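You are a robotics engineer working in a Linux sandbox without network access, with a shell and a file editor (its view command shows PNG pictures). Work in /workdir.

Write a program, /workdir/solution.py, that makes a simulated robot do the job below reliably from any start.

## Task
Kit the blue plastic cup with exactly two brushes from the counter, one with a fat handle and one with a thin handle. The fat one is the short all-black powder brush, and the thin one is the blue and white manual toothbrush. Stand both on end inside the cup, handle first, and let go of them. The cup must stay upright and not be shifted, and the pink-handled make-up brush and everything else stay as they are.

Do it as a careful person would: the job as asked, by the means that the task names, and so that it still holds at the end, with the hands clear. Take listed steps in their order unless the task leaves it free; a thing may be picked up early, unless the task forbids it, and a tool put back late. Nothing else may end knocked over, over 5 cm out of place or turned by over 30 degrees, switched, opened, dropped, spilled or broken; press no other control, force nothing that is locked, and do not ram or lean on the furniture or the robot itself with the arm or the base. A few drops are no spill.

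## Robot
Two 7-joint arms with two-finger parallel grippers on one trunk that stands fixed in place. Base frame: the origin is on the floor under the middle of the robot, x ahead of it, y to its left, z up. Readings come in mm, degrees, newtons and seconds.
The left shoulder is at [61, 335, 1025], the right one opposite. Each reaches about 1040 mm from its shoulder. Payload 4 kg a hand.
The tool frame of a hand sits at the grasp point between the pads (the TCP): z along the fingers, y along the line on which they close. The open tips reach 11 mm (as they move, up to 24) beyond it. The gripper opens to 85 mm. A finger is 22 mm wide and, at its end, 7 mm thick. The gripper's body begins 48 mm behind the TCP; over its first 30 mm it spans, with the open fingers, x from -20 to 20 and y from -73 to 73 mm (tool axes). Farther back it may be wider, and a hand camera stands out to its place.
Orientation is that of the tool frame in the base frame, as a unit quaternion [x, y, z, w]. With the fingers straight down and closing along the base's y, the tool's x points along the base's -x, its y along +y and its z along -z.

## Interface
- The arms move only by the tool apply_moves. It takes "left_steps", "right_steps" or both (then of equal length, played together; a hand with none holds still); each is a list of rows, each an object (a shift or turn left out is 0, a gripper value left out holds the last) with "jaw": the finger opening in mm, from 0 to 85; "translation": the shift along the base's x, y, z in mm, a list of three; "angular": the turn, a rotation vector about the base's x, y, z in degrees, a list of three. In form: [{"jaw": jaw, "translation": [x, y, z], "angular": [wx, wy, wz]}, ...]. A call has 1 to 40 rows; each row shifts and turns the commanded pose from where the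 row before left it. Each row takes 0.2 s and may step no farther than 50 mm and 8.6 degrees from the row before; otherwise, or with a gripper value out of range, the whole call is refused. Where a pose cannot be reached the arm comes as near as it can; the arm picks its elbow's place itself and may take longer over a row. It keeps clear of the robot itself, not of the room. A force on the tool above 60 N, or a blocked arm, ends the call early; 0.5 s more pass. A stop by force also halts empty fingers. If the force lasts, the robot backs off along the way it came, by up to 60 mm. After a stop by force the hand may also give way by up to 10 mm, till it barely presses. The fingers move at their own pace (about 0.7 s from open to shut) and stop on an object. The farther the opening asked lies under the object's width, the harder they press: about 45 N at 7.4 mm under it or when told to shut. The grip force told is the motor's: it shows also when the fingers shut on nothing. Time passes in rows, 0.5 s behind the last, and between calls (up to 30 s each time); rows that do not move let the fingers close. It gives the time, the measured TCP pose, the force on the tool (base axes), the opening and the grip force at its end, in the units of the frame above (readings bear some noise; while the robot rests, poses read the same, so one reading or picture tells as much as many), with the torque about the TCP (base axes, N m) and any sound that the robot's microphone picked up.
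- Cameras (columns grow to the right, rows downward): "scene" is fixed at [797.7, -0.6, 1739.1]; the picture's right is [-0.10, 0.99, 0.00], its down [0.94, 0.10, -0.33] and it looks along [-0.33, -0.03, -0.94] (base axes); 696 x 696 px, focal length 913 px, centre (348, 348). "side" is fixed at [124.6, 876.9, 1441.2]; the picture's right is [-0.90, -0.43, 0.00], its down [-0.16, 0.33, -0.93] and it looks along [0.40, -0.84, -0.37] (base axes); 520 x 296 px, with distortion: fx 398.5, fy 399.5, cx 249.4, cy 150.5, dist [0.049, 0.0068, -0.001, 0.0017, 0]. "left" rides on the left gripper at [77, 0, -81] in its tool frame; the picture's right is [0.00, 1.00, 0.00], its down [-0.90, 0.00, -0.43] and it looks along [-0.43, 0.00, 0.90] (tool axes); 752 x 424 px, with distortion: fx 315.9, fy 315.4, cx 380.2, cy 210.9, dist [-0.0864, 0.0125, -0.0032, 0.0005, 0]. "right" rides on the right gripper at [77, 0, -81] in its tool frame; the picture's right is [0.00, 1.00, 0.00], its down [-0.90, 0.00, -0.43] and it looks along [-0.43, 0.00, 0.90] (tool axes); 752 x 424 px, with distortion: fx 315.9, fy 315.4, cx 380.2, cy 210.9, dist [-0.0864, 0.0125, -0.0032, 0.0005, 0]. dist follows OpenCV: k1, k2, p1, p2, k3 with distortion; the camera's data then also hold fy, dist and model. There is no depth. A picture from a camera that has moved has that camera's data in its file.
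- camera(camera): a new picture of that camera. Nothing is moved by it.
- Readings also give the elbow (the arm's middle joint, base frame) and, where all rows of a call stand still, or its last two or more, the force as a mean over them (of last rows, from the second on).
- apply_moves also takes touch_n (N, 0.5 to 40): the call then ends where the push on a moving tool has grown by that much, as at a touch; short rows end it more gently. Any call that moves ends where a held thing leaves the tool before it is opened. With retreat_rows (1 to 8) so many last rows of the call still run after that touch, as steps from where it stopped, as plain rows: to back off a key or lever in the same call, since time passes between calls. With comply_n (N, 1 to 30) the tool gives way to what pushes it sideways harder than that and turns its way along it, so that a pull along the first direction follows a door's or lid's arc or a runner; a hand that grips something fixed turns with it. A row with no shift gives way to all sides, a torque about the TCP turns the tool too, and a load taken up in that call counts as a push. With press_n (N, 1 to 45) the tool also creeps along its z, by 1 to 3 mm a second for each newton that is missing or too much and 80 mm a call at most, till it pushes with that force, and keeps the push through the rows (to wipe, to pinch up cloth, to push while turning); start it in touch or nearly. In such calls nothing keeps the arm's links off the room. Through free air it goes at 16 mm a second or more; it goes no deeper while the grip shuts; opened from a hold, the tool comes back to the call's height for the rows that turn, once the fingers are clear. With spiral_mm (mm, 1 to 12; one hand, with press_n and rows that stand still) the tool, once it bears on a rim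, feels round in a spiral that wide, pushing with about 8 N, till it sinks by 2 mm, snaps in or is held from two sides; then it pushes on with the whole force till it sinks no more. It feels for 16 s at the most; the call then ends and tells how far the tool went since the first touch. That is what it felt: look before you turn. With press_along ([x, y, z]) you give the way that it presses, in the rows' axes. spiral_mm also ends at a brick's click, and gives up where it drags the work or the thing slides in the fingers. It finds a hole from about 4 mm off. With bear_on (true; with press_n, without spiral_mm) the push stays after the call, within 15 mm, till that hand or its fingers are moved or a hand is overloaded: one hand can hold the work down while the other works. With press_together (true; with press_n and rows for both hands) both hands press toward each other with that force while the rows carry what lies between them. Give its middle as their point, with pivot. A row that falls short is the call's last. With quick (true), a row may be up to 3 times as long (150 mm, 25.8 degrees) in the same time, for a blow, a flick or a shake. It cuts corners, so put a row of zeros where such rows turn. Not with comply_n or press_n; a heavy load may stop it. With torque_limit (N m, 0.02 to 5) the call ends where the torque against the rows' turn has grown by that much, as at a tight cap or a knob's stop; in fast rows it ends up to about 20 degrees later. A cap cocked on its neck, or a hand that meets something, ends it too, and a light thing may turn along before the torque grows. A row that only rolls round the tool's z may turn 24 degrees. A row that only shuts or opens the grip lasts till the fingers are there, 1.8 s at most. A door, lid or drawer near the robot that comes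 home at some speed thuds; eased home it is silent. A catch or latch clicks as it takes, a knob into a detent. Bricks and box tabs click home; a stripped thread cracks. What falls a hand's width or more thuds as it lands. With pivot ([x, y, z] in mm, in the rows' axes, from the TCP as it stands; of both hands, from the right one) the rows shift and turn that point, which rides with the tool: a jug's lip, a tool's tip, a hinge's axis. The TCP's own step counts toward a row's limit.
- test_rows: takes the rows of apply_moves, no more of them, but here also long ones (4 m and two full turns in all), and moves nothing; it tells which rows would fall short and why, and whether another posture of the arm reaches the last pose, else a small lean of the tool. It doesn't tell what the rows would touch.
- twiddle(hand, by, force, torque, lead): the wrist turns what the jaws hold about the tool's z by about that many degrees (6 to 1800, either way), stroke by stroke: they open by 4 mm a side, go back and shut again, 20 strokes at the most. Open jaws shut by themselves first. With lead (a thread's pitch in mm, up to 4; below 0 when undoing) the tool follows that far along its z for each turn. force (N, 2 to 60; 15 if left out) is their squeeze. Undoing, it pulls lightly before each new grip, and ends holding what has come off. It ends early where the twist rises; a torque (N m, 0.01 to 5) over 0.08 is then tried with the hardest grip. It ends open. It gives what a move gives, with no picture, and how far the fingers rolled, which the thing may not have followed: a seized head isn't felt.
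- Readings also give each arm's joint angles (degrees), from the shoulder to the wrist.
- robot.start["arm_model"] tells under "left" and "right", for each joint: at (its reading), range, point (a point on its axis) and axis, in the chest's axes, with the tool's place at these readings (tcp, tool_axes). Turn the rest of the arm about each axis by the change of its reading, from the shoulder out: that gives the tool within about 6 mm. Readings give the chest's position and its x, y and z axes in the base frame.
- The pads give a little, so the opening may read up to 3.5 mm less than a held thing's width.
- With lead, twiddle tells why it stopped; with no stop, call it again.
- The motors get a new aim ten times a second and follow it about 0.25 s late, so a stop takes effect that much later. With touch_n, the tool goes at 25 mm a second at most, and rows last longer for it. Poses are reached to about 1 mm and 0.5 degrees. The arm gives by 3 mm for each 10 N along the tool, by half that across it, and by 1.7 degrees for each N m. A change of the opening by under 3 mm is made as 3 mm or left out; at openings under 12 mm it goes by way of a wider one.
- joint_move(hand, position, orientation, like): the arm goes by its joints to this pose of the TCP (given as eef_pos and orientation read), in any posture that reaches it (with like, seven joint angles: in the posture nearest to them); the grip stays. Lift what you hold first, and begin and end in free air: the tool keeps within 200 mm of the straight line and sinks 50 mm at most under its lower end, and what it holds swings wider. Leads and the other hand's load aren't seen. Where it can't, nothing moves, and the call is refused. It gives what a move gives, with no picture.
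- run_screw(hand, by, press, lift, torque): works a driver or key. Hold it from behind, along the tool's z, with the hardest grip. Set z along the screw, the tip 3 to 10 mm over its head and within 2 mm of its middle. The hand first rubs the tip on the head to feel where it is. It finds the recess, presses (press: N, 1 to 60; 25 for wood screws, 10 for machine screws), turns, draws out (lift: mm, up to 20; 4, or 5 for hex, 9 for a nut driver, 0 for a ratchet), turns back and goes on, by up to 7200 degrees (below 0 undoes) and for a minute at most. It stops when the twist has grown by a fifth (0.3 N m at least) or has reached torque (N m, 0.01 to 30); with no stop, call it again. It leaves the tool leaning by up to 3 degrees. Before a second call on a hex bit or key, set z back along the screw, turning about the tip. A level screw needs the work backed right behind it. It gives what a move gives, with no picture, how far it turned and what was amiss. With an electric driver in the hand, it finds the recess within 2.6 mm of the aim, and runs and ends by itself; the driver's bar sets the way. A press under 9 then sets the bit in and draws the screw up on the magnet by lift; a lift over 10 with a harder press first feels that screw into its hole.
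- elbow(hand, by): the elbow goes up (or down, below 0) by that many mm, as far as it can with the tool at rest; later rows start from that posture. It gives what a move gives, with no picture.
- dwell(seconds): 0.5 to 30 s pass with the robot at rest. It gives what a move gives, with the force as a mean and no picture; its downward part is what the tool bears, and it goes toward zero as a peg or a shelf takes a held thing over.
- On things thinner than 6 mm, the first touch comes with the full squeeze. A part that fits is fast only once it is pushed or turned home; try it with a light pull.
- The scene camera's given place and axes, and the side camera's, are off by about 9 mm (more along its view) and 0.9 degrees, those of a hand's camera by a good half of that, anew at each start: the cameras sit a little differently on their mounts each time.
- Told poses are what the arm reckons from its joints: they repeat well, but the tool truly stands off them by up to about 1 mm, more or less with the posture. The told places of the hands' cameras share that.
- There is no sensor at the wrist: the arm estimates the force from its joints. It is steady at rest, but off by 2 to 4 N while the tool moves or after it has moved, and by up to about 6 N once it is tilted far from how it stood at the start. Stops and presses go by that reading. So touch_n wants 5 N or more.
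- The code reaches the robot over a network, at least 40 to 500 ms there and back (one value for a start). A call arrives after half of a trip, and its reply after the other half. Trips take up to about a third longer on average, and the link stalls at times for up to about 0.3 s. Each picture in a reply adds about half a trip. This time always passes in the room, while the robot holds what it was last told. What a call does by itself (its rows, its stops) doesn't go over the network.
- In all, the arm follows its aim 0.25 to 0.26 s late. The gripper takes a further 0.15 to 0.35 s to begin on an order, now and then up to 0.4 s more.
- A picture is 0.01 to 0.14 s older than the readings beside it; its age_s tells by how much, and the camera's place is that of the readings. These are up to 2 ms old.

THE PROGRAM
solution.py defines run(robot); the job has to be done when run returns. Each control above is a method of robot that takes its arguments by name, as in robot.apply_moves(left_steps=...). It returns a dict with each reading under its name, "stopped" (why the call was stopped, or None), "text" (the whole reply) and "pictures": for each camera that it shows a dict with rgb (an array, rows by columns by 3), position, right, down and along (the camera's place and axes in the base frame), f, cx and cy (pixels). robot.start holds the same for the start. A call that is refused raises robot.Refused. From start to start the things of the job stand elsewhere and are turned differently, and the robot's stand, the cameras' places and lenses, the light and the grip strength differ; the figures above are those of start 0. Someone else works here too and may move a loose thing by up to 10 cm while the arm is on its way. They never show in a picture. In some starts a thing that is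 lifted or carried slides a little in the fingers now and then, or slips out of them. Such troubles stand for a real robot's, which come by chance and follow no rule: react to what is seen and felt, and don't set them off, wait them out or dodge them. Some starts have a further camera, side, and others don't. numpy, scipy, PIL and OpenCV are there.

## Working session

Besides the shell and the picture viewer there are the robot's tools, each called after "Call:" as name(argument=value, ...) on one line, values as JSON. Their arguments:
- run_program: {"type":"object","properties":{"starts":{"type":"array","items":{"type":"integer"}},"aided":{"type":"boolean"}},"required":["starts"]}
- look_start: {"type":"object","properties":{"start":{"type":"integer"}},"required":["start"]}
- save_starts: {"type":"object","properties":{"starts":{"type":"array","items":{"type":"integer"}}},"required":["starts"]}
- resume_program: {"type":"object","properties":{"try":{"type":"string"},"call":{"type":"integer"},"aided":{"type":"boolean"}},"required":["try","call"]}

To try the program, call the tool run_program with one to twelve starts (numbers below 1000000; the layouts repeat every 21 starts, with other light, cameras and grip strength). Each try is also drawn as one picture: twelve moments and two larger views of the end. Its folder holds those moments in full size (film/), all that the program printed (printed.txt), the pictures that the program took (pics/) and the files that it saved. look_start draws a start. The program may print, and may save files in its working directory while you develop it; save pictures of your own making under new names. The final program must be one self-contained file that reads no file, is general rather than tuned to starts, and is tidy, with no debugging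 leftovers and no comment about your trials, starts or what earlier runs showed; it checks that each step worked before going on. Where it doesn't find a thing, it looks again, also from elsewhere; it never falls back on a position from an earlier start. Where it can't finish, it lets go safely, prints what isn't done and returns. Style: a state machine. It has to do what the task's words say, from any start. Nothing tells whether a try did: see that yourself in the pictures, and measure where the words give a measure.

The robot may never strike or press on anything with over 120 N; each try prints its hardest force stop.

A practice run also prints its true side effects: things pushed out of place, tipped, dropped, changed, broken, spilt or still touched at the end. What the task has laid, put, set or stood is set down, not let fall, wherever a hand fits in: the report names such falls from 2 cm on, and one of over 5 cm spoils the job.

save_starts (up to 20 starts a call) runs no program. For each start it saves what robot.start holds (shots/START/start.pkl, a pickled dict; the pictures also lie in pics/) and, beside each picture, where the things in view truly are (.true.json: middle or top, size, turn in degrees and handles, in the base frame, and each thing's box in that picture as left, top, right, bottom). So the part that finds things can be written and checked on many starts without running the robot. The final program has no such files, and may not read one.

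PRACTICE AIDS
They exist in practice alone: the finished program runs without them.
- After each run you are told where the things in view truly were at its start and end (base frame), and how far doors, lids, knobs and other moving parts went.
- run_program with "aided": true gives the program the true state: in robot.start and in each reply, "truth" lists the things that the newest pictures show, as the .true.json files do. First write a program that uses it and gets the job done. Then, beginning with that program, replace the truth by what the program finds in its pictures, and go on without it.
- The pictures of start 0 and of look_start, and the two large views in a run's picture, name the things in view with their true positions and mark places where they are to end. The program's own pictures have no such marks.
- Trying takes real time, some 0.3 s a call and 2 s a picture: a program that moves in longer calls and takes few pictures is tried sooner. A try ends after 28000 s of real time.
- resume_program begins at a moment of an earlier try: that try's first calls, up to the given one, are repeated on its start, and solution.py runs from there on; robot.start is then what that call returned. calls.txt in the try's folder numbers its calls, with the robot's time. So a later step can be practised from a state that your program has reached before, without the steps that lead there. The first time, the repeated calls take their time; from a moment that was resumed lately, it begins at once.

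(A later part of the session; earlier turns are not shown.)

```bash
cd /workdir && ls && ls src dev && wc -l src/*.py && cat src/h_job.py
```

```text
__pycache__
dev
pics
runs
shots
solution.py
src
src_v1
src_v2
src_v3
start0
view
dev:
base.py
brief.sh
build.sh
cal.pkl
hard.txt
mont.py
replay.py
solution_dev_backup.py
stress.py
sub.py
survey.py
t1.py
t10.py
t11.py
t12.py
t13.py
t14.py
t15.py
t16.py
t17.py
t18.py
t19.py
t2.pkl
t2.py
t20.py
t21.py
t22.py
t23.py
t24.py
t25.py
t26.py
t27.py
t28.py
t29.py
t2b.py
t3.py
t30.py
t31.py
t32.py
t4.py
t5.py
t6.py
t7.py
t8.py
t9.py
unused.py
wrap.py
x1.py
x2.py
x3.py
x4.py
x5.py
x6.py
xlib.py

src:
a_geometry.py
b_models.py
c_vision.py
d_find.py
e_scene.py
f_plan.py
g_rig.py
h_job.py
   89 src/a_geometry.py
  149 src/b_models.py
  166 src/c_vision.py
  161 src/d_find.py
   85 src/e_scene.py
  228 src/f_plan.py
  138 src/g_rig.py
  439 src/h_job.py
 1455 total


# ---------------------------------------------------------------- the job

# Places, azimuths and dips of the left hand; the right hand mirrors them.
LOOKOUTS = (((680, 170, 1090), -15, 50), ((640, 270, 1140), -30, 48),
            ((720, 130, 1130), 5, 40), ((600, 190, 1150), 0, 60))
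PARKING = ((710, 540, 1135), 12, 43)
HOVER_HEIGHT = 55.0
EASE_OFF = 8.0            # how far the hand rises after touching the counter
MOST_VISITS = 24          # to one state with one brush
MOST_SETBACKS = 20


class State(Enum):
    SURVEY = auto()      # find the cup and the next brush
    PLAN = auto()        # choose a hand and a grasp
    APPROACH = auto()    # go over the brush, looking on the way
    TAKE = auto()        # go down, shut the fingers and lift
    CARRY = auto()       # turn the brush upright and bring it over the cup
    AIM = auto()         # measure how it sits in the fingers, and line it up
    LOWER = auto()       # lower it to the cup's floor
    RELEASE = auto()     # let go and draw back
    VERIFY = auto()      # see what stands in the cup
    LAY_DOWN = auto()    # put the brush on the counter
    RECOVER = auto()     # get clear after a setback
    FINISH = auto()      # park the hands
    GIVE_UP = auto()     # put down whatever is held, where the hand is
    DONE = auto()


def mirrored(hand, place, azimuth, dip):
    return pose(np.multiply(place, (1, SIDES[hand], 1)), pointing(azimuth * SIDES[hand], dip))


def apart(brush, a, b):
    """How far the brush's handle, in one pose, lies beside its axis in the other."""
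    return np.linalg.norm(moved(np.linalg.inv(b) @ a, brush.spine[:24])[:, :2], axis=1).max()


class Job:
    """The state machine: each state is a method of its name that returns the next state."""

    def __init__(self, robot):
        self.robot, self.rig, self.scene = robot, Rig(robot), Scene()
        self.faults = {}          # what is amiss, by brush
        self.visits = Counter()   # by state and brush
        self.misses = Counter()   # looks that led nowhere since a brush was last lifted
        self.setbacks = 0
        self.failed = {brush: [] for brush in BRUSHES}    # grasps that led nowhere
        self.brush = None         # the brush being worked on
        self.lying = None         # its pose on the counter
        self.grasp = None         # how it is taken
        self.held = None          # its pose in the tool frame, while it is held
        self.way = None           # how it goes into the cup
        self.posts = None         # places still to try for the watching hand
        self.let_go = {}          # poses in which brushes left the fingers in or over the cup

    def run(self):
        state = State.SURVEY
        while state is not State.DONE:
            state = self.step(state)
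        self.report()

    def step(self, state):
        self.visits[state, self.brush] += 1
        if self.visits[state, self.brush] > MOST_VISITS and self.brush not in self.faults:
            self.faults[self.brush] = f'too many tries in {state.name}'
            return State.RECOVER
        try:
            return getattr(self, state.name.lower())()
        except (Setback, self.robot.Refused, ValueError, cv2.error) as setback:
            print(f'Setback in {state.name}: {setback}')
            self.setbacks += 1
            if state is State.GIVE_UP:
                return State.DONE
            return State.RECOVER if self.setbacks < MOST_SETBACKS else State.GIVE_UP

    def report(self):
        for brush in BRUSHES:
            if brush in self.scene.standing:
                print(f'The {brush.name} stands in the cup.')
            else:
                print(f'Not done with the {brush.name}: {self.faults.get(brush, "too many setbacks")}.')

    # ---- moving

    @property
    def hand(self):
        return self.grasp.hand

    @property
    def cruise(self):
        return LOOKOUTS[0][0][2] if self.scene.counter is None else self.scene.counter + CRUISE_HEIGHT

    def try_travel(self, hand, goal, then=(), step=40):
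        path = self.rig.route(hand, goal, self.cruise, then, step)
        if path:
            self.rig.follow(hand, path)
        return bool(path)

    def park(self, hand):
        """Bring an empty hand out of the way, and its arm into a plain posture."""
        goal = mirrored(hand, *PARKING)
        there = distance(self.rig.tool(hand)[:3, 3], goal[:3, 3]) < 20 or self.try_travel(hand, goal)
        if not there or self.rig.twisted(hand):
            self.rig.jump(hand, goal, self.cruise)

    def travel(self, hand, goal):
        """Bring an empty hand to goal, by way of its parking place if need be."""
        if not self.try_travel(hand, goal):
            self.park(hand)
            if not self.try_travel(hand, goal):
                raise Setback(f'the {hand} arm finds no way')

    def shift_hand(self, shift, step=25):
        self.rig.move(self.hand, drawn_in(self.hand, shifted(self.rig.tool(self.hand), shift)), step=step)

    def withdraw(self):
        """Draw the fingers back from the cup along their own length."""
        back = -self.rig.tool(self.hand)[:3, 2]
        self.shift_hand(40 * back, step=6)
        self.shift_hand(70 * back)

    def touch_down(self, goal):
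        """Lower the hand, by way of goal, until it touches, and ease off; tell how high the finger tips were."""
        self.rig.feel(self.hand, shifted(goal, -10 * UP))
        touched = self.rig.tool(self.hand)
        self.shift_hand(EASE_OFF * UP)
        return lowest_point(touched, self.rig.gap(self.hand))

    def put_down(self, goal):
        """Lower the held brush, by way of goal, until something is touched; let go and rise."""
        self.touch_down(goal)
        self.shift_hand(UP * (SKIM - EASE_OFF), step=6)
        self.held = None
        self.rig.set_jaw(self.hand, self.brush.opening)
        self.shift_hand(UP * HOVER_HEIGHT, step=12)

    def holds(self):
        """Whether the fingers still have the brush between them."""
        return self.held is not None and self.brush.widths[0] < self.rig.gap(self.hand) < self.brush.widths[1]

    def check_hold(self):
        if not self.holds():
            raise Setback(f'the {self.brush.name} is not in the fingers')

    # ---- looking

    def without_brushes(self, views, sought=None):
        """The views without the brushes that stand in the cup or are held, but for the one sought."""
        frames = {brush: frame for brush, frame in self.scene.standing.items() if brush is not sought}
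        if self.held is not None:
            frames[self.brush] = self.rig.tool(self.hand) @ self.held
        for brush, frame in frames.items():
            views = [view.without(view.cover(brush.parts, frame, 4)) for view in views]
        return views

    def without_cup(self, views, mouth=False):
        """The views without the cup; with mouth, what shows through its opening stays."""
        frame = pose(self.scene.cup)
        return [view.without(view.cover(CUP_PARTS, frame, 2) & ~view.cover([CUP_MOUTH] * mouth, frame))
                for view in views]

    def see_cup(self, views):
        """Find the cup anew; tell how far it is from where it was, or None if it isn't seen."""
        known = None if self.scene.cup is None else np.append(self.scene.cup[:2], self.scene.counter)
        cup = find_cup(self.without_brushes(views), known)
        if cup is None:
            return None
        if known is None:
            self.scene.cup = cup
            self.scene.note_height(cup[2])
        shift = distance(cup, self.scene.cup)
        self.scene.move_cup(cup)
        return shift

    def see_lying(self, views, known=None):
        """Find the brush on the counter and map what lies round it; tell whether it is seen."""
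        views = self.without_cup(self.without_brushes(views))
        lying = find_lying(views, self.brush, self.scene.counter, known)
        if lying is not None:
            self.lying = lying
            self.scene.map_clutter(views, self.brush, lying)
        return lying is not None

    def see_standing(self, views, brush):
        """Look for the brush in the cup and note how it stands; tell whether it is seen."""
        expected = self.scene.standing.get(brush, self.let_go[brush])
        views = self.without_cup(self.without_brushes(views, brush), mouth=True)
        frame = find_standing(views, brush, self.scene.cup, expected)
        if frame is not None:
            self.scene.standing[brush] = frame
        return frame is not None

    def see_held(self, views):
        """Measure how the brush sits in the fingers; tell how far it has slid, or None if it isn't seen."""
        held = find_held(self.without_cup(views, mouth=True), self.brush, self.rig.tool(self.hand), self.held)
        if held is None:
            return None
        slide, self.held = apart(self.brush, held, self.held), held
        return slide

    def both_views(self):
        return [self.rig.view(hand) for hand in SIDES]

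    def look_out(self, lookout):
        """Bring both hands, open, to a lookout. Gives their views, once their cameras are calibrated."""
        for hand in sorted(SIDES, key=lambda hand: SIDES[hand] * self.rig.tool(hand)[1, 3]):
            self.travel(hand, mirrored(hand, *lookout))
            if self.rig.twisted(hand):
                self.park(hand)
                self.travel(hand, mirrored(hand, *lookout))
            if hand in self.rig.corrections:
                self.rig.set_jaw(hand, 85)
            else:
                self.rig.calibrate(hand)
        return self.both_views() if len(self.rig.corrections) == len(SIDES) else []

    def post_watcher(self):
        """Bring the free hand to the next place from which it can watch the cup."""
        watcher = other(self.hand)
        self.rig.set_jaw(watcher, 85)
        return any(self.try_travel(watcher, post) for post in self.posts)

    # ---- choosing

    def grip(self):
        return grip_of(self.grasp, self.brush, self.lying, self.scene.counter)

    def choices(self):
        """Grasps that lead into the cup, then those that allow laying the brush in a better place."""
        grasps = rank_grasps(self.scene, self.brush, self.lying, self.failed[self.brush])
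        yield from direct_grasps(self.scene, self.brush, grasps)
        for better_places in (handy_places, open_places):
            places = list(better_places(self.scene, self.brush, self.lying))
            for cost, grasp, grip in grasps[:60]:
                if next(layings(self.scene, grasp.hand, self.brush, grip.held, places), None) is not None:
                    yield cost, grasp, grip

    def resting_poses(self):
        """Tool poses that lay the held brush in the best kind of place that they can, or back where it lay."""
        for places in (handy_places, open_places, free_places):
            found = places(self.scene, self.brush, self.lying)
            yield from islice(layings(self.scene, self.hand, self.brush, self.held, found), 6)
        yield self.grip().tool

    def look_again(self, fault):
        """Survey from the next lookout; after two rounds of them, note the fault and leave the brush."""
        self.misses[self.brush] += 1
        if self.misses[self.brush] >= 2 * len(LOOKOUTS):
            self.faults[self.brush] = fault
        return State.SURVEY

    def regrasp(self):
        """Note that the grasp leads nowhere, and lay the brush down to take it anew."""
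        self.failed[self.brush].append(self.grasp)
        return State.LAY_DOWN

    # ---- states

    def survey(self):
        waiting = [brush for brush in BRUSHES if brush not in self.scene.standing and brush not in self.faults]
        if not waiting:
            return State.FINISH
        self.brush = waiting[0]
        views = self.look_out(LOOKOUTS[self.misses[self.brush] % len(LOOKOUTS)])
        self.see_cup(views)
        if self.scene.cup is None:
            return self.look_again('no upright cup is to be seen')
        if not self.scene.top.any():
            self.scene.map_top(views)
        if self.see_lying(views):
            return State.PLAN
        if self.brush in self.let_go and self.see_standing(views, self.brush):
            return State.SURVEY
        return self.look_again('it is not to be seen')

    def plan(self):
        for _, grasp, grip in self.choices():
            self.park(other(grasp.hand))
            if self.rig.route(grasp.hand, grip.tool, self.cruise):
                self.grasp = grasp
                return State.APPROACH
        return self.look_again('no hand can get at it')

    def approach(self):
        for height in (CRUISE_HEIGHT, HOVER_HEIGHT):
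            planned = self.grip()
            goal = drawn_in(self.hand, shifted(planned.tool, UP * height))
            if height == CRUISE_HEIGHT:
                self.travel(self.hand, goal)
                self.rig.set_jaw(self.hand, 85)
            else:
                self.rig.set_jaw(self.hand, planned.opening)
                self.rig.move(self.hand, goal)
            views = [self.rig.view(self.hand)]
            self.see_cup(views)
            if not self.see_lying(views, self.lying):
                return self.look_again('it is not to be seen from close by')
            grip = self.grip()
            room = grip_room(self.scene, self.hand, grip, self.brush, self.lying)
            if distance(grip.tool[:3, 3], planned.tool[:3, 3]) > 12 or room < LEAST_ROOM - 2:
                return State.PLAN
        return State.TAKE

    def take(self):
        grip = self.grip()
        self.rig.move(self.hand, drawn_in(self.hand, shifted(grip.tool, UP * HOVER_HEIGHT)))
        height = self.touch_down(grip.tool)
        error = UP * (height - self.scene.counter)
        if error[2] > 8 or not lies_at(self.rig.view(self.hand), self.brush, shifted(self.lying, error)):
            return State.APPROACH
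        self.rig.move(self.hand, shifted(grip.tool, error), step=6)
        self.scene.note_height(height)
        self.rig.set_jaw(self.hand, 0)
        self.held = grip.held
        self.let_go.pop(self.brush, None)
        if not self.holds():
            self.held = None
            self.rig.set_jaw(self.hand, grip.opening)
            return State.APPROACH
        self.shift_hand(UP * HOVER_HEIGHT, step=12)
        self.check_hold()
        self.misses[self.brush] = 0
        return State.LAY_DOWN if self.grasp.backward else State.CARRY

    def carry(self):
        self.park(other(self.hand))
        for way in rank_insertions(self.scene, self.hand, self.brush, self.held):
            posts = list(side_views(self.scene, other(self.hand), way.azimuth))
            top, low = way.tools[0], way.tools[-1]
            then = [rolled(top, 12), rolled(top, -12), *way.tools, shifted(low, -110 * low[:3, 2])]
            if posts and self.try_travel(self.hand, top, then, step=25):
                self.check_hold()
                self.way, self.posts = way, iter(posts)
                if self.post_watcher():
                    return State.AIM
        return self.regrasp()

    def aim(self):
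        views = self.both_views()
        self.check_hold()
        shift = self.see_cup(views)
        if shift is not None and shift > 25:
            return State.CARRY
        if shift is None or self.see_held(views) is None:
            return State.AIM if self.post_watcher() else self.regrasp()
        for brush in self.let_go:
            self.see_standing(views, brush)
        choice = (self.scene, self.hand, self.brush, self.held, self.way.azimuth)
        way = insertion_at(*choice, self.way.values)
        if way.cost > self.way.cost + 0.7:
            way = min(way, best_insertion(*choice), key=lambda each: each.cost)
        if way.cost > WORST_INSERTION or not self.rig.can_follow(self.hand, way.tools):
            return State.CARRY
        off = apart(self.brush, self.rig.tool(self.hand) @ self.held, way.tools[0] @ self.held)
        self.way = way
        self.rig.move(self.hand, way.tools[0], step=12)
        return State.LOWER if off < 9 else State.AIM

    def lower(self):
        tools = self.way.tools
        blocked = self.rig.feel(self.hand, *tools[1:4])
        self.check_hold()
        if not blocked:
            views = self.both_views()
            blocked = any(change is not None and change > 5 for change in (self.see_cup(views), self.see_held(views)))
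        if not blocked:
            self.rig.feel(self.hand, *tools[4:])
            self.check_hold()
            blocked = self.rig.tool(self.hand)[2, 3] > tools[-1][2, 3] + 8
        if not blocked:
            return State.RELEASE
        height = self.rig.tool(self.hand)[2, 3]
        self.rig.move(self.hand, *[tool for tool in tools[:0:-1] if tool[2, 3] > height], tools[0], step=8)
        return State.AIM

    def release(self):
        self.let_go[self.brush] = self.rig.tool(self.hand) @ self.held
        self.held = None
        self.rig.set_jaw(self.hand, self.brush.release)
        self.withdraw()
        return State.VERIFY

    def verify(self):
        self.rig.set_jaw(self.hand, 85)
        views = self.both_views()
        nearer = 'left' if self.scene.cup[1] > 0 else 'right'
        self.park(other(nearer))
        if self.try_travel(nearer, top_view(self.scene, nearer)):
            views.append(self.rig.view(nearer))
        shift = self.see_cup(views)
        if shift is not None and shift > 8:
            print(f'The cup has moved by {shift:.0f} mm.')
        for brush in self.let_go:
            if not self.see_standing(views, brush):
                self.scene.standing.pop(brush, None)
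        return State.SURVEY

    def lay_down(self):
        self.park(other(self.hand))
        for goal in self.resting_poses():
            hover = drawn_in(self.hand, shifted(goal, UP * HOVER_HEIGHT))
            if self.try_travel(self.hand, hover, [goal], step=25):
                self.check_hold()
                self.put_down(goal)
                return State.SURVEY
        raise Setback(f'there is no place to lay the {self.brush.name}')

    def recover(self):
        if self.grasp is None:
            return State.SURVEY
        self.rig.play(self.hand, [{}, {}])
        if self.holds():
            return State.LAY_DOWN if self.brush in self.faults or self.grasp.backward else State.CARRY
        tool = self.rig.tool(self.hand)
        if self.held is not None and distance(tool[:2, 3], self.scene.cup[:2]) < 120:
            self.let_go[self.brush] = tool @ self.held
        self.held = None
        if distance(tool[:3, 3], self.scene.cup + UP * CUP_HEIGHT) < 70:
            self.withdraw()
        return State.SURVEY

    def finish(self):
        for hand in sorted(SIDES, key=lambda hand: -SIDES[hand] * self.rig.tool(hand)[1, 3]):
            self.park(hand)
        return State.DONE

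    def give_up(self):
        print('Giving up: the hands are not parked.')
        if self.holds():
            tool = self.rig.tool(self.hand)
            self.put_down(shifted(tool, UP * (self.scene.counter - lowest_point(tool, self.rig.gap(self.hand)))))
        return State.DONE


def run(robot):
    Job(robot).run()
```

```bash
cd /workdir && cat src/f_plan.py
```

```text
# ---------------------------------------------------------------- planning

SIDES = {'left': 1, 'right': -1}
WRIST_SETBACK, ARM_REACH, WRIST_BEND = 310.0, 718.0, 112.0
SKIM = 1.0            # how near the finger tips come to the counter
WORST_INSERTION = 10.0
LEAST_ROOM = 4.0      # the least distance between the hand and things on the counter

Grasp = namedtuple('Grasp', 'hand backward station dip skew')
Grip = namedtuple('Grip', 'tool held opening')
Insertion = namedtuple('Insertion', 'cost azimuth values tools')


def other(hand):
    return 'right' if hand == 'left' else 'left'


def arm_vector(hand, tool):
    """From the shoulder to the wrist."""
    return tool[..., :3, 3] - WRIST_SETBACK * tool[..., :3, 2] - (61, 335 * SIDES[hand], 1025)


def in_reach(hand, tool):
    arm = arm_vector(hand, tool)
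    return 300 < np.linalg.norm(arm) <= ARM_REACH and unit(arm) @ tool[:3, 2] > np.cos(np.radians(WRIST_BEND))


def drawn_in(hand, tool):
    """The pose, drawn level towards the shoulder as far as the arm's length demands."""
    arm = arm_vector(hand, tool)
    excess = np.hypot(*arm[:2]) - np.sqrt(max((ARM_REACH + 4) ** 2 - arm[2] ** 2, 0))
    return shifted(tool, -max(excess, 0) * unit(arm * (1, 1, 0)))


def lowest_point(tool, gap):
    return moved(tool, np.vstack(pad_corners(gap)))[:, 2].min()


def holding(held, foot, direction, towards):
    """Tool poses that put a held brush at foot and along direction, the fingers leaning towards."""
    def axes(main, second):
        side = unit(np.cross(main, second))
        return np.stack([main, side, np.cross(main, side)], -1)

    rotation = axes(direction, towards) @ axes(held[:3, 2], UP).T
    return pose(foot - rotation @ held[:3, 3], rotation)


def grip_of(grasp, brush, lying, counter):
    """The tool's pose for a grasp, and the brush's pose in it once the jaws have turned it into line."""
    along = unit(lying[:3, 2] * (1, 1, 0))
    rotation = pointing(azimuth_of(along if grasp.backward else -along), grasp.dip)
    pad = block(np.linspace(-11, 11, 23), [0], tip_reach(brush.widths[0]) - np.arange(38)) @ rotation.T
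    height = counter + SKIM - pad[:, 2].min()
    end = moved(lying, UP * grasp.station)
    contact = pad[pad[:, 2] + height <= end[2]] @ along
    tool = pose((end - along * contact.max()) * (1, 1, 0) + UP * height, rotation)
    opening = brush.opening + np.ptp(contact) * np.tan(np.radians(abs(grasp.skew)))
    skewed = turned(tool, end - along * np.ptp(contact) / 2, UP * grasp.skew)
    return Grip(skewed, np.linalg.inv(tool) @ lying, round(opening))


def hand_room(scene, hand, tool, opening):
    """How near the hand comes to anything on its way down to this pose."""
    way = [drawn_in(hand, shifted(tool, UP * lift)) for lift in (0, 25, 50, 85, 130)]
    return scene.room(spread(way, hand_points(opening))).min()


def grip_room(scene, hand, grip, brush, lying):
    """As hand_room, but 0 out of reach or where the jaws would swing the brush into something."""
    if not in_reach(hand, grip.tool):
        return 0
    swing = np.linspace(lying, grip.tool @ grip.held, 4)
    rooms = (scene.room(spread(swing, brush.spine)) - brush.radii).min(1)
    if rooms.min() < min(rooms[0], 5) - 1:
        return 0
    return hand_room(scene, hand, grip.tool, grip.opening)


def rank_grasps(scene, brush, lying, failed):
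    """(cost, grasp, grip) of each grasp that has room, the best first. Likeness to failed ones counts against it."""
    ranked = []
    dips = (brush.dip, 35, 56, 64, 76, 90)
    skews = (0, -5, 5, -10, 10, -15, 15, -22, 22, -32, 32)
    for grasp in map(Grasp._make, product(SIDES, (False, True), brush.stations, dips, skews)):
        grip = grip_of(grasp, brush, lying, scene.counter)
        room = grip_room(scene, grasp.hand, grip, brush, lying)
        if room >= LEAST_ROOM:
            cost = (0.12 * abs(grasp.station - brush.stations[0]) + 0.1 * abs(grasp.dip - brush.dip)
                    + 0.15 * abs(grasp.skew) + 0.6 * max(12 - room, 0)
                    + 0.004 * abs(grip.tool[1, 3] - 335 * SIDES[grasp.hand])
                    + 0.9 * sum(a == b for earlier in failed for a, b in zip(grasp, earlier)))
            ranked.append((cost, grasp, grip))
    return sorted(ranked, key=lambda entry: entry[0])


def insertions(scene, hand, brush, held, azimuth, values):
    """Costs and tool poses, from the top down, of ways to lower a held brush into the cup.

    A row of values is: the foot's last place ahead of and beside the cup's middle, its last
    height over the floor, the brush's last lean ahead and sideways, and how much farther
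    back it leans at the top, which shortens the reach.
    """
    level = np.array([heading(azimuth), heading(azimuth + 90)])
    foot = scene.cup + values[:, :2] @ level + (CUP_FLOOR + values[:, 2:3]) * UP
    shares = np.array([1, 0.8, 0.6, 0.4, 0.24, 0.12, 0])[:, None, None]
    axes = unit(UP + np.tan(np.radians(values[:, 3:5] - shares * values[:, 5:] * (1, 0))) @ level)
    feet = foot + shares * axes[-1] * (scene.summit() + 18 - foot[:, 2:]) / axes[-1, :, 2:]
    tools = holding(held, feet, axes, level[0])

    spines = feet[:, :, None] + axes[:, :, None] * brush.spine[:, 2:]
    room = (scene.cup_room(spines) - np.maximum.accumulate(brush.radii)).min((0, 2))
    points = hand_points(brush.release)
    fingers, body = points[points[:, 2] > -62], spread(tools[-1], points[points[:, 2] <= -62][::3])
    for tool in (*tools[-3:], shifted(tools[-1], -20 * tools[-1, :, :3, 2])):
        room = np.minimum(room, scene.cup_room(spread(tool, fingers)).min(1))
    room = np.minimum(room, np.minimum(scene.room(body), body[..., 2] - scene.counter).min(1) - 4)
    stretch = np.linalg.norm(arm_vector(hand, tools), axis=2).max(0) - ARM_REACH
    cost = (np.maximum(6.5 - room, 0) + 4 * np.maximum(2.5 - room, 0) + np.maximum(stretch + 4, 0)
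            + np.abs(values - (0, 0, 2, brush.lean, 0, 0)) @ (0, 0, 0.3, 0.1, 0.02, 0.04))
    return cost, tools


def insertion_at(scene, hand, brush, held, azimuth, values):
    cost, tools = insertions(scene, hand, brush, held, azimuth, values[None])
    return Insertion(cost[0], azimuth, values, list(tools[:, 0]))


def best_insertion(scene, hand, brush, held, azimuth):
    """The cheapest insertion with the fingers pointing towards azimuth, by a narrowing search."""
    random = np.random.default_rng(0)
    low, high = np.array([-17, -17, 2, -20, -16, 0]), np.array([17, 17, 14, 20, 16, 30])
    values = random.uniform(low, high, (400, 6))
    for scatter in (0.2, 0.14, 0.1, 0.07, 0.05, 0.035, 0.02, 0):
        best = values[np.argsort(insertions(scene, hand, brush, held, azimuth, values)[0])[:6]]
        tries = np.repeat(best, 12, 0) + scatter * (high - low) * random.normal(size=(72, 6))
        values = np.vstack([best, np.clip(tries, low, high)])
    return insertion_at(scene, hand, brush, held, azimuth, values[0])


def rank_insertions(scene, hand, brush, held, swings=(-18, 18, -35, 35, 0, -55)):
    """Usable insertions from several sides, the best first."""
    outward = azimuth_of(scene.cup - (61, 335 * SIDES[hand], 0))
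    found = [(best_insertion(scene, hand, brush, held, outward + SIDES[hand] * swing), 0.15 * k)
             for k, swing in enumerate(swings)]
    return [way for way, _ in sorted(found, key=lambda entry: entry[0].cost + entry[1]) if way.cost < WORST_INSERTION]


def direct_grasps(scene, brush, grasps):
    """Those of the ranked grasps that lead straight into the cup, the best first."""
    costs, found = {}, []
    for cost, grasp, grip in grasps:
        if found and cost > min(entry[0] for entry in found):
            break
        if not grasp.backward:
            kind = grasp._replace(skew=0)
            if kind not in costs:
                ways = rank_insertions(scene, grasp.hand, brush, grip.held, (-18, 18))
                costs[kind] = ways[0].cost if ways else None
            if costs[kind] is not None:
                found.append((cost + costs[kind], grasp, grip))
    return sorted(found, key=lambda entry: entry[0])


def free_places(scene, brush, near):
    """Poses in which the brush would lie on bare counter: first those by the pose near and well inside the edge."""
    middle = moved(near, UP * brush.length / 2)[:2]
    spots = GRID[::12, ::12][scene.to_edge[::12, ::12] > 40]
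    places = np.array([brush.lying(spot, azimuth, scene.counter) for spot in spots if distance(spot, middle) < 350
                       for azimuth in range(0, 360, 30)])
    spines = spread(places, brush.spine)
    to_edge = on_grid(scene.to_edge, spines).min(1)
    free = (scene.room(spines).min(1) > 35) & (to_edge > 30)
    costs = brush.travel(near, places) + 2 * np.maximum(70 - to_edge, 0)
    return places[free][np.argsort(costs[free])]


def places_for(scene, brush, near, grasps):
    """Those free places in which one of these grasps has ample reach and room."""
    for place in free_places(scene, brush, near):
        grips = [(grasp.hand, grip_of(grasp, brush, place, scene.counter)) for grasp in grasps]
        if any(in_reach(hand, shifted(grip.tool, (20, 0, 0))) and grip_room(scene, hand, grip, brush, place) > 12
               for hand, grip in grips):
            yield place


def handy_places(scene, brush, near):
    """Places from which a plain grasp leads straight into the cup."""
    plain = [Grasp(hand, False, brush.stations[0], brush.dip, 0) for hand in SIDES]
    return places_for(scene, brush, near, [grasp for grasp in plain if rank_insertions(
        scene, grasp.hand, brush, grip_of(grasp, brush, near, scene.counter).held, (-18, 18))])


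def open_places(scene, brush, near):
    """Places in which the brush can be taken from straight above, and so be turned any way."""
    return places_for(scene, brush, near, [Grasp(hand, False, brush.length / 2, 90, 0) for hand in SIDES])


def layings(scene, hand, brush, held, places):
    """Tool poses, in reach and with room, that lay the held brush in one of these places."""
    for place in places:
        tool = holding(held, place[:3, 3], place[:3, 2], -UP)
        sunk = scene.counter + SKIM - lowest_point(tool, brush.widths[0])
        tool = shifted(tool, UP * max(sunk, 0))
        if in_reach(hand, tool) and hand_room(scene, hand, tool, brush.opening) > 10:
            yield tool


def camera_at(position, azimuth, dip):
    rotation = pointing(azimuth, dip)
    return pose(position - rotation @ CAMERA_IN_TOOL[:3, 3], rotation)


def side_views(scene, hand, azimuth):
    """Poses from which this hand sees the cup from beside the other one, which points to azimuth."""
    for back, swing in product((230, 280, 340), (75, 62, 90, 105, 50)):
        look = azimuth - SIDES[hand] * swing
        tool = camera_at(scene.cup - back * heading(look) + 340 * UP, look, 18)
        if in_reach(hand, tool):
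            yield tool


def top_view(scene, hand):
    """The pose from which this hand looks down into the cup."""
    outward = azimuth_of(scene.cup - (61, 335 * SIDES[hand], 0))
    return drawn_in(hand, camera_at(scene.cup - 15 * heading(outward) + 335 * UP, outward, 45))
```

```bash
cd /workdir && cat src/a_geometry.py src/b_models.py src/c_vision.py
```

```text
"""Stand the powder brush and the toothbrush, handle first, in the blue cup.

Lengths are in mm and angles in degrees, in the robot's base frame. A pose is a
4 x 4 matrix. A brush's frame has its origin at the end of the handle (the foot)
and its z towards the bristles; the cup's frame sits under the middle of its base.
"""
from collections import Counter, namedtuple
from copy import copy
from dataclasses import dataclass
from enum import Enum, auto
from functools import lru_cache
from itertools import islice, product

import cv2
import numpy as np
from scipy.spatial import ConvexHull
from scipy.spatial.transform import Rotation

UP = np.array([0.0, 0.0, 1.0])


# ---------------------------------------------------------------- geometry

def unit(vector):
    return vector / (np.linalg.norm(vector, axis=-1, keepdims=True) + 1e-12)


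def heading(azimuth):
    return np.array([np.cos(np.radians(azimuth)), np.sin(np.radians(azimuth)), 0.0])


def azimuth_of(vector):
    return float(np.degrees(np.arctan2(vector[1], vector[0])))


def turn(rotation_vector):
    return cv2.Rodrigues(np.radians(np.asarray(rotation_vector, float)))[0]


def turn_between(a, b):
    """The least rotation vector that takes direction a to direction b."""
    axis = np.cross(a, b)
    return unit(axis) * np.degrees(np.arctan2(np.linalg.norm(axis), a @ b))


def pose(position=(0, 0, 0), rotation=np.eye(3)):
    result = np.zeros((*np.shape(position)[:-1], 4, 4))
    result[..., :3, :3], result[..., :3, 3], result[..., 3, 3] = rotation, position, 1
    return result


def moved(frame, points):
    return np.asarray(points) @ frame[:3, :3].T + frame[:3, 3]


def spread(frames, points):
    """The same points, carried by each of several poses."""
    frames = np.asarray(frames, np.float32)
    return points @ frames[..., :3, :3].swapaxes(-1, -2) + frames[..., None, :3, 3]


def shifted(frame, shift):
    return pose(frame[..., :3, 3] + shift, frame[..., :3, :3])


def distance(a, b):
    return float(np.linalg.norm(a - b))


def turned(frame, pivot, rotation_vector):
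    rotation = turn(rotation_vector)
    return pose(pivot - rotation @ pivot, rotation) @ frame


def rolled(frame, angle):
    return frame @ pose(rotation=turn(UP * angle))


def lattice(radius, spacing):
    """Evenly spaced points in a circle round the origin."""
    steps = spacing * np.arange(-(radius // spacing), radius // spacing + 1)
    return [point for point in product(steps, steps) if np.hypot(*point) < radius]


def pointing(azimuth, dip):
    """Tool axes for fingers that point dip degrees under level, with the camera on top."""
    return turn([0, 0, azimuth]) @ turn([0, 90 + dip, 0]) @ turn([0, 0, 180])


# ---------------------------------------------------------------- shapes

def lathe(profile, sides=24):
    """Corner points of a convex part, from its rings: (z, radius) or (z, radius along x, radius along y)."""
    angles = np.linspace(0, 2 * np.pi, sides, endpoint=False)
    return np.array([[r[0] * np.cos(a), r[-1] * np.sin(a), z] for z, *r in profile for a in angles])


def block(x, y, z):
    return np.array(list(product(x, y, z)), float)


def link(start, end, radius, half_width):
    """Corner points of a gripper link between two pins, given as (y, z)."""
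    angles = np.linspace(0, 2 * np.pi, 16, endpoint=False)
    return np.array([[x, y + radius * np.cos(a), z + radius * np.sin(a)]
                     for x in (-half_width, half_width) for y, z in (start, end) for a in angles])


def tip_reach(gap):
    """How far the finger tips stand beyond the TCP at this opening."""
    return np.sqrt(57.5 ** 2 - (gap / 2 - 5.7) ** 2) - 33.0


def finger_parts(gap):
    """Convex parts of both fingers, in the tool frame. The first ten show in the hand's camera."""
    face, tip = gap / 2 + 0.15, tip_reach(gap) - 0.7
    inner_pin, outer_pin, root = (face + 8.1, tip - 44.6), (face + 25.8, tip - 50.7), (13.2, -77.5)
    crank = np.radians(33.2) - np.arcsin((gap / 2 - 5.7) / 57.5)
    knuckle = (30.6 + 31.7 * np.cos(crank), -83.5 + 31.7 * np.sin(crank))
    pad_rim = ((10.9, 37.4), (10.9, 4.4), (9.6, 1.3), (6.5, 0))
    bone_rim = ((6, 5), (13.4, 8.3), (6, 44), (13.4, 44))
    finger = [
        np.array([[side * x, y, tip - back] for x, back in pad_rim
                  for side in (-1, 1) for y in (face, face + 6.6)]),
        np.array([[x, face + y, tip - back] for y, back in bone_rim for x in (-7.2, 7.2)]),
        link(inner_pin, outer_pin, 6.8, 6),
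        link(inner_pin, root, 6.1, 11.5),
        link(outer_pin, knuckle, 5.8, 12.2),
        link(np.average([inner_pin, root], 0, (0.55, 0.45)), root, 6, 19.5),
        link(knuckle, (30.6, -83.5), 7, 7),
    ]
    return [part * (1, side, 1) for part in finger for side in (1, -1)]


PALM = block((-20, 20), (-15, 15), (-63, -48))
HAND_PARTS = [
    PALM,
    block((-18, 18), (-42, 42), (-95, -63)),          # the fingers' base
    lathe([(-85, 38), (-130, 46), (-340, 46)], 12),   # housing and wrist
    block((62, 98), (-25, 25), (-108, -72)),          # camera
    block((35, 75), (-7, 7), (-122, -90)),            # its bracket
    block((35, 82), (-45, 45), (-168, -140)),         # sensor housing behind the camera
    block((-56, -33), (-18, 18), (-125, -81)),        # box opposite the camera
]


def pad_corners(gap):
    """Both pads as plain blocks, which is how they meet things."""
    return [block((-11, 11), (side * gap / 2, side * (gap / 2 + 7)), (tip_reach(gap) - 37.5, tip_reach(gap)))
            for side in (1, -1)]


@lru_cache(maxsize=None)
def hand_points(gap):
    """Points on the hand's surface in the tool frame, dense at the tips and sparse at the wrist."""
    points = []
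    for part in pad_corners(gap) + finger_parts(gap)[2:] + HAND_PARTS:
        for a, b, c in part[ConvexHull(part).simplices]:
            steps = int(max(np.linalg.norm(b - a), np.linalg.norm(c - a)) / 4) + 1
            i, j = np.tril_indices(steps + 1)
            points.append(a + np.outer(i - j, b - a) / steps + np.outer(j, c - a) / steps)
    points = np.vstack(points)
    spacing = np.select([points[:, 2] > z for z in (-30, -90, -170)], (4, 9, 18), 36)[:, None]
    cells = np.hstack([np.floor(points / spacing), spacing])
    outermost = np.argsort(-np.linalg.norm(points[:, :2], axis=1))
    kept = outermost[np.unique(cells[outermost], axis=0, return_index=True)[1]]
    return np.vstack([points[kept], *pad_corners(gap)]).astype(np.float32)


CAMERA_IN_TOOL = pose((76.7, 0.3, -81.2), turn([0, -25.5, 0]) @ turn([0, 0, 90]))

CUP_HEIGHT, CUP_FLOOR, CUP_WALL = 100.0, 4.0, 3.0
CUP_BASE_RADIUS, CUP_RIM_RADIUS = 27.7, 36.0
CUP_PARTS = [lathe([(-1, CUP_BASE_RADIUS - 2), (2, CUP_BASE_RADIUS), (CUP_HEIGHT, CUP_RIM_RADIUS)], 60)]
CUP_MOUTH = lathe([(CUP_HEIGHT, CUP_RIM_RADIUS - CUP_WALL)], 60)


@dataclass(eq=False)
class Brush:
    """What is known of one kind of brush, and how it is best held."""
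    name: str
    sections: tuple      # the rings of its convex parts, from the foot on
    marks: tuple         # coloured patches on two opposite sides: map, the axis they face along, corners
    rolls: tuple         # turns about its axis in which it may lie, and that look different
    rest: tuple          # height of its axis over the counter at the foot and at the tip
    lying_map: str       # the picture map in which it stands out on the counter
    raised_map: str      # the same against any background
    levels: tuple        # the least that its handle and its head read in lying_map
    shown: float         # the least share of its outline that shows when it stands in the cup
    stations: tuple      # how far from the foot the pads may end, best first
    dip: float           # best slope of the fingers as they take it
    lean: float          # best lean away from the hand as it is let go in the cup
    widths: tuple        # range of the finger gap while it is held
    opening: float       # finger gap for taking it
    release: float       # finger gap for letting go in the cup

    def __post_init__(self):
        self.parts = [lathe(section, 16) for section in self.sections]
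        self.profile = np.vstack(self.sections).T[:2]
        self.length = self.profile[0, -1]
        stations = np.linspace(0, self.length, 36)
        self.spine, self.radii = np.outer(stations, UP), self.radius(stations)

    def radius(self, station):
        return np.interp(station, *self.profile)

    def travel(self, a, b):
        """How far its axis moves, on average, from pose a to pose b."""
        return np.linalg.norm(spread(a, self.spine) - spread(b, self.spine), axis=-1).mean(-1)

    def lying(self, middle, azimuth, counter, roll=0):
        """Its pose on the counter, with the bristles towards azimuth."""
        foot = np.array([middle[0], middle[1], counter + self.rest[0]]) - heading(azimuth) * self.length / 2
        rise = np.degrees((self.rest[1] - self.rest[0]) / self.length)
        return pose(foot, turn(UP * azimuth) @ turn([0, 90 - rise, 0]) @ turn(UP * roll))


POWDER_BRUSH = Brush(
    name='powder brush',
    sections=(((-1, 5), (1, 7), (4, 7.6), (86, 8.6)),
              ((86, 8.6), (100, 13.5), (110, 15.5), (118, 13.5), (125, 8), (128, 3))),
    marks=(), rolls=(0,), rest=(8.0, 16.0), lying_map='black', raised_map='black', levels=(0.35, 0.6), shown=0.35,
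    stations=(87, 80, 70, 55, 30), dip=40, lean=12, widths=(14, 24), opening=38, release=24)
TOOTHBRUSH = Brush(
    name='toothbrush',
    sections=(((-1, 1.5, 1.2), (5, 4.4, 3.8), (15, 6.1, 4.9), (35, 6.8, 5.4), (62, 6.6, 5.5), (82, 5.8, 5.0),
               (102, 4.3, 4.0), (122, 2.8, 2.9)),
              ((122, 2.8, 2.9), (134, 2.7, 2.5)),
              ((134, 2.7, 2.5), (150, 5.1, 2.3), (160, 5.7, 2.2), (168, 4.9, 2.1), (173, 1.8, 1.5))),
    marks=(('dark', 1, lathe(((2, 0.5), (10, 3.3), (24, 4.8), (38, 4.4), (52, 2.6), (64, 0.5)), 2) + (0, 4.3, 0)),
           ('blue', 0, block([4.5], (2.5, 13.3), (150.8, 154))),
           ('blue', 0, block([4.5], (2.5, 13.3), (159.7, 162.8))),
           ('blue', 0, block([3.0], (2.5, 13.3), (168.6, 170.8)))),
    rolls=(0, 90, 180, 270), rest=(6.5, 6.5), lying_map='blue', raised_map='colour', levels=(0.1, 0.6), shown=0.48,
    stations=(128, 135, 118, 95, 70, 50, 26), dip=48, lean=4, widths=(2.5, 17), opening=27, release=20)
BRUSHES = (POWDER_BRUSH, TOOTHBRUSH)


# ---------------------------------------------------------------- vision

class View:
    """One picture, with its camera's pose and the maps that things are found in."""

    def __init__(self, picture, correction=np.eye(4)):
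        axes = np.column_stack([picture['right'], picture['down'], picture['along']])
        self.frame = pose(picture['position'], Rotation.from_matrix(axes).as_matrix()) @ correction
        self.to_camera = np.linalg.inv(self.frame)
        self.focal = np.array([picture['f'], picture.get('fy', picture['f'])])
        self.centre = np.array([picture['cx'], picture['cy']]) - 0.5
        self.lens = np.array(picture.get('dist', np.zeros(5)), float)
        rgb = cv2.GaussianBlur(np.asarray(picture['rgb'], np.float32), (0, 0), 0.7)
        pixels = rgb[::4, ::4].reshape(-1, 3)
        bright = pixels[pixels.sum(1) >= np.percentile(pixels.sum(1), 70)]
        self.rgb = rgb / np.maximum(np.median(bright, 0), 1)
        red, green, blue = cv2.split(self.rgb)
        light = self.rgb.mean(2)
        blueness = (blue - red) / (light + 0.2)
        self.maps = {
            'dark': 1 - light,
            'cup': blueness,
            'blue': 3 * blueness,
            'black': 1 - np.sqrt(self.rgb.max(2)) - np.clip(blue - red, 0, 0.5),
            'colour': cv2.merge([light, 2 * blueness, 2 * (green - light) / (light + 0.2)]),
        }
        self.clear = np.ones(rgb.shape[:2], np.float32)

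    def project(self, points):
        """Where points fall, in pixels from the middle of a picture free of distortion."""
        local = moved(self.to_camera, points)
        return self.focal * local[..., :2] / np.maximum(local[..., 2:], 5.0)

    def distort(self, spots):
        x, y = np.moveaxis(spots / self.focal, -1, 0)
        k1, k2, p1, p2, k3 = self.lens
        r2 = np.minimum(x * x + y * y, 3)
        gain = 1 + r2 * (k1 + r2 * (k2 + r2 * k3))
        bent = [x * gain + 2 * p1 * x * y + p2 * (r2 + 2 * x * x),
                y * gain + 2 * p2 * x * y + p1 * (r2 + 2 * y * y)]
        return np.clip(np.stack(bent, -1) * self.focal + self.centre, -5000, 5000)

    def sample(self, image, spots):
        """The image's values at a 2-D array of projected spots; 0 outside the picture."""
        return cv2.remap(image, self.distort(spots).astype(np.float32), None, cv2.INTER_LINEAR)

    def ray(self, pixel):
        matrix = np.array([[self.focal[0], 0, self.centre[0]], [0, self.focal[1], self.centre[1]], [0, 0, 1]])
        spot = cv2.undistortPoints(np.array([[pixel]], float), matrix, self.lens).ravel()
        return unit(self.frame[:3, :3] @ np.append(spot, 1))

    def cover(self, parts, frame, margin=0):
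        """The mask of what these convex parts cover in the picture, and of margin pixels round it."""
        mask = np.zeros(self.clear.shape, np.uint8)
        for part in parts:
            points = moved(frame, part)
            if moved(self.to_camera, points)[:, 2].max() < 30:
                continue
            hull = cv2.convexHull(self.project(points).astype(np.float32))[:, 0]
            rim = np.linspace(hull, np.roll(hull, -1, 0), 6, endpoint=False, axis=1).reshape(-1, 2)
            cv2.fillPoly(mask, [self.distort(rim).round().astype(np.int32)], 1)
        return cv2.dilate(mask, disc(margin)) > 0

    def without(self, mask):
        """The same view, with the masked pixels not to be trusted."""
        view = copy(self)
        view.clear = self.clear * ~mask
        return view


def disc(radius):
    return cv2.getStructuringElement(cv2.MORPH_ELLIPSE, (2 * radius + 1, 2 * radius + 1))


def outline(view, parts, frame, spacing=4.0):
    """Points on the silhouette of a set of convex parts, and its outward normals in the picture."""
    rims = []
    for part in parts:
        spots = view.project(moved(frame, part))
        corners = cv2.convexHull(spots.astype(np.float32), returnPoints=False)[:, 0]
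        sides = np.roll(spots[corners], -1, 0) - spots[corners]
        lengths = np.linalg.norm(sides, axis=1) + 1e-9
        normals = sides[:, ::-1] * (1, -1) / lengths[:, None]
        ends = np.cumsum(lengths)
        along = np.arange(spacing / 2, ends[-1], max(spacing, ends[-1] / 300))
        side = np.searchsorted(ends, along)
        back = ((ends[side] - along) / lengths[side])[:, None]
        points = part[corners[side]] * back + part[np.roll(corners, -1)[side]] * (1 - back)
        rims.append((points, normals[side], normals, np.sum(normals * spots[corners], 1)))
    points, normals = np.vstack([rim[0] for rim in rims]), np.vstack([rim[1] for rim in rims])
    outside = view.project(moved(frame, points)) + 2 * normals
    free = np.all([(outside @ rim[2].T > rim[3]).any(1) for rim in rims], 0)
    return points[free], normals[free]


def step_between(inside, outside):
    """How far a map's samples drop from inside to outside; in a map of colours, how far they differ."""
    return inside - outside if inside.ndim == 2 else np.linalg.norm(inside - outside, axis=2)


def find_edges(view, parts, frame, channel, reach):
    """Search across the visible outline for steps in a map.

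    Gives the outline's points and normals, how far out each step lies, and which were found.
    """
    points, normals = outline(view, parts, frame)
    spots = view.project(moved(frame, points))
    if len(points):
        seen = view.sample(view.clear, spots[:, None] + np.array([[-2], [2]]) * normals[:, None]).min(1) > 0.99
        points, normals, spots = points[seen], normals[seen], spots[seen]
    if not len(points):
        return points, normals, np.zeros(0), np.zeros(0, bool)
    offsets = np.arange(-reach - 2, reach + 2.1, 0.5)
    lines = spots[:, None] + offsets[:, None] * normals[:, None]
    tangents = normals[:, None, ::-1] * (1, -1)
    values = np.mean([view.sample(view.maps[channel], lines + t * tangents) for t in (-1.5, 0, 1.5)], 0)
    clear = view.sample(view.clear, lines) > 0.99
    steps = step_between(values[:, :-6], values[:, 6:]) * clear[:, :-6] * clear[:, 6:]
    offsets = offsets[3:-3]
    rows = np.arange(len(points))
    best = 1 + np.argmax((steps * np.exp(-0.5 * (offsets / (reach + 1)) ** 2))[:, 1:-1], 1)
    before, peak, after = (steps[rows, best + k] for k in (-1, 0, 1))
    fine = np.clip(0.5 * (before - after) / np.minimum(before - 2 * peak + after, -1e-6), -1, 1)
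    return points, normals, offsets[best] + 0.5 * fine, peak > 0.1


Fit = namedtuple('Fit', 'values frame share count score')


def fit_outline(sightings, place, start, sigma, reaches, prior=None):
    """Fit the pose place(values) so that the parts' outlines lie on edges in the pictures.

    sightings(pose) lists what to match, as (view, parts, map). The values are held to prior
    (else to start) within sigma. The result tells how many of the visible outline points,
    and what share of them, fit well.
    """
    values, sigma = np.array(start, float), np.array(sigma, float)
    prior = values.copy() if prior is None else prior
    for reach in reaches:
        frame = place(values)
        nearby = [place(values + 0.01 * step) for step in np.eye(len(values))]
        slopes, misses, visible = [], [], 0
        for view, parts, channel in sightings(frame):
            points, normals, offsets, found = find_edges(view, parts, frame, channel, reach)
            points, normals, visible = points[found], normals[found], visible + len(found)
            spots = view.project(moved(frame, points))
            slopes.append(np.column_stack(
                [np.sum((view.project(moved(f, points)) - spots) * normals, 1) / 0.01 for f in nearby]))
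            misses.append(offsets[found])
        slopes, misses = np.vstack(slopes), np.concatenate(misses)
        change = np.zeros(len(values))
        for scale in (reach, reach / 2, reach / 4, reach / 4):
            weights = 0.3 / (1 + ((misses - slopes @ change) / scale) ** 2) ** 2
            change = np.linalg.solve(slopes.T @ (slopes * weights[:, None]) + np.diag(sigma ** -2),
                                     slopes.T @ (weights * misses) + (prior - values) / sigma ** 2)
        values += change
    count = int(np.sum(np.abs(misses - slopes @ change) < 1.5))
    share = count / max(visible, 1)
    return Fit(values, place(values), share, count, share * count)


def best_fit(sightings, place, starts, sigma, reaches, prior=None):
    fits = [fit_outline(sightings, place, start, sigma, reaches, prior) for start in starts]
    return max(fits, key=lambda fit: fit.score)
```

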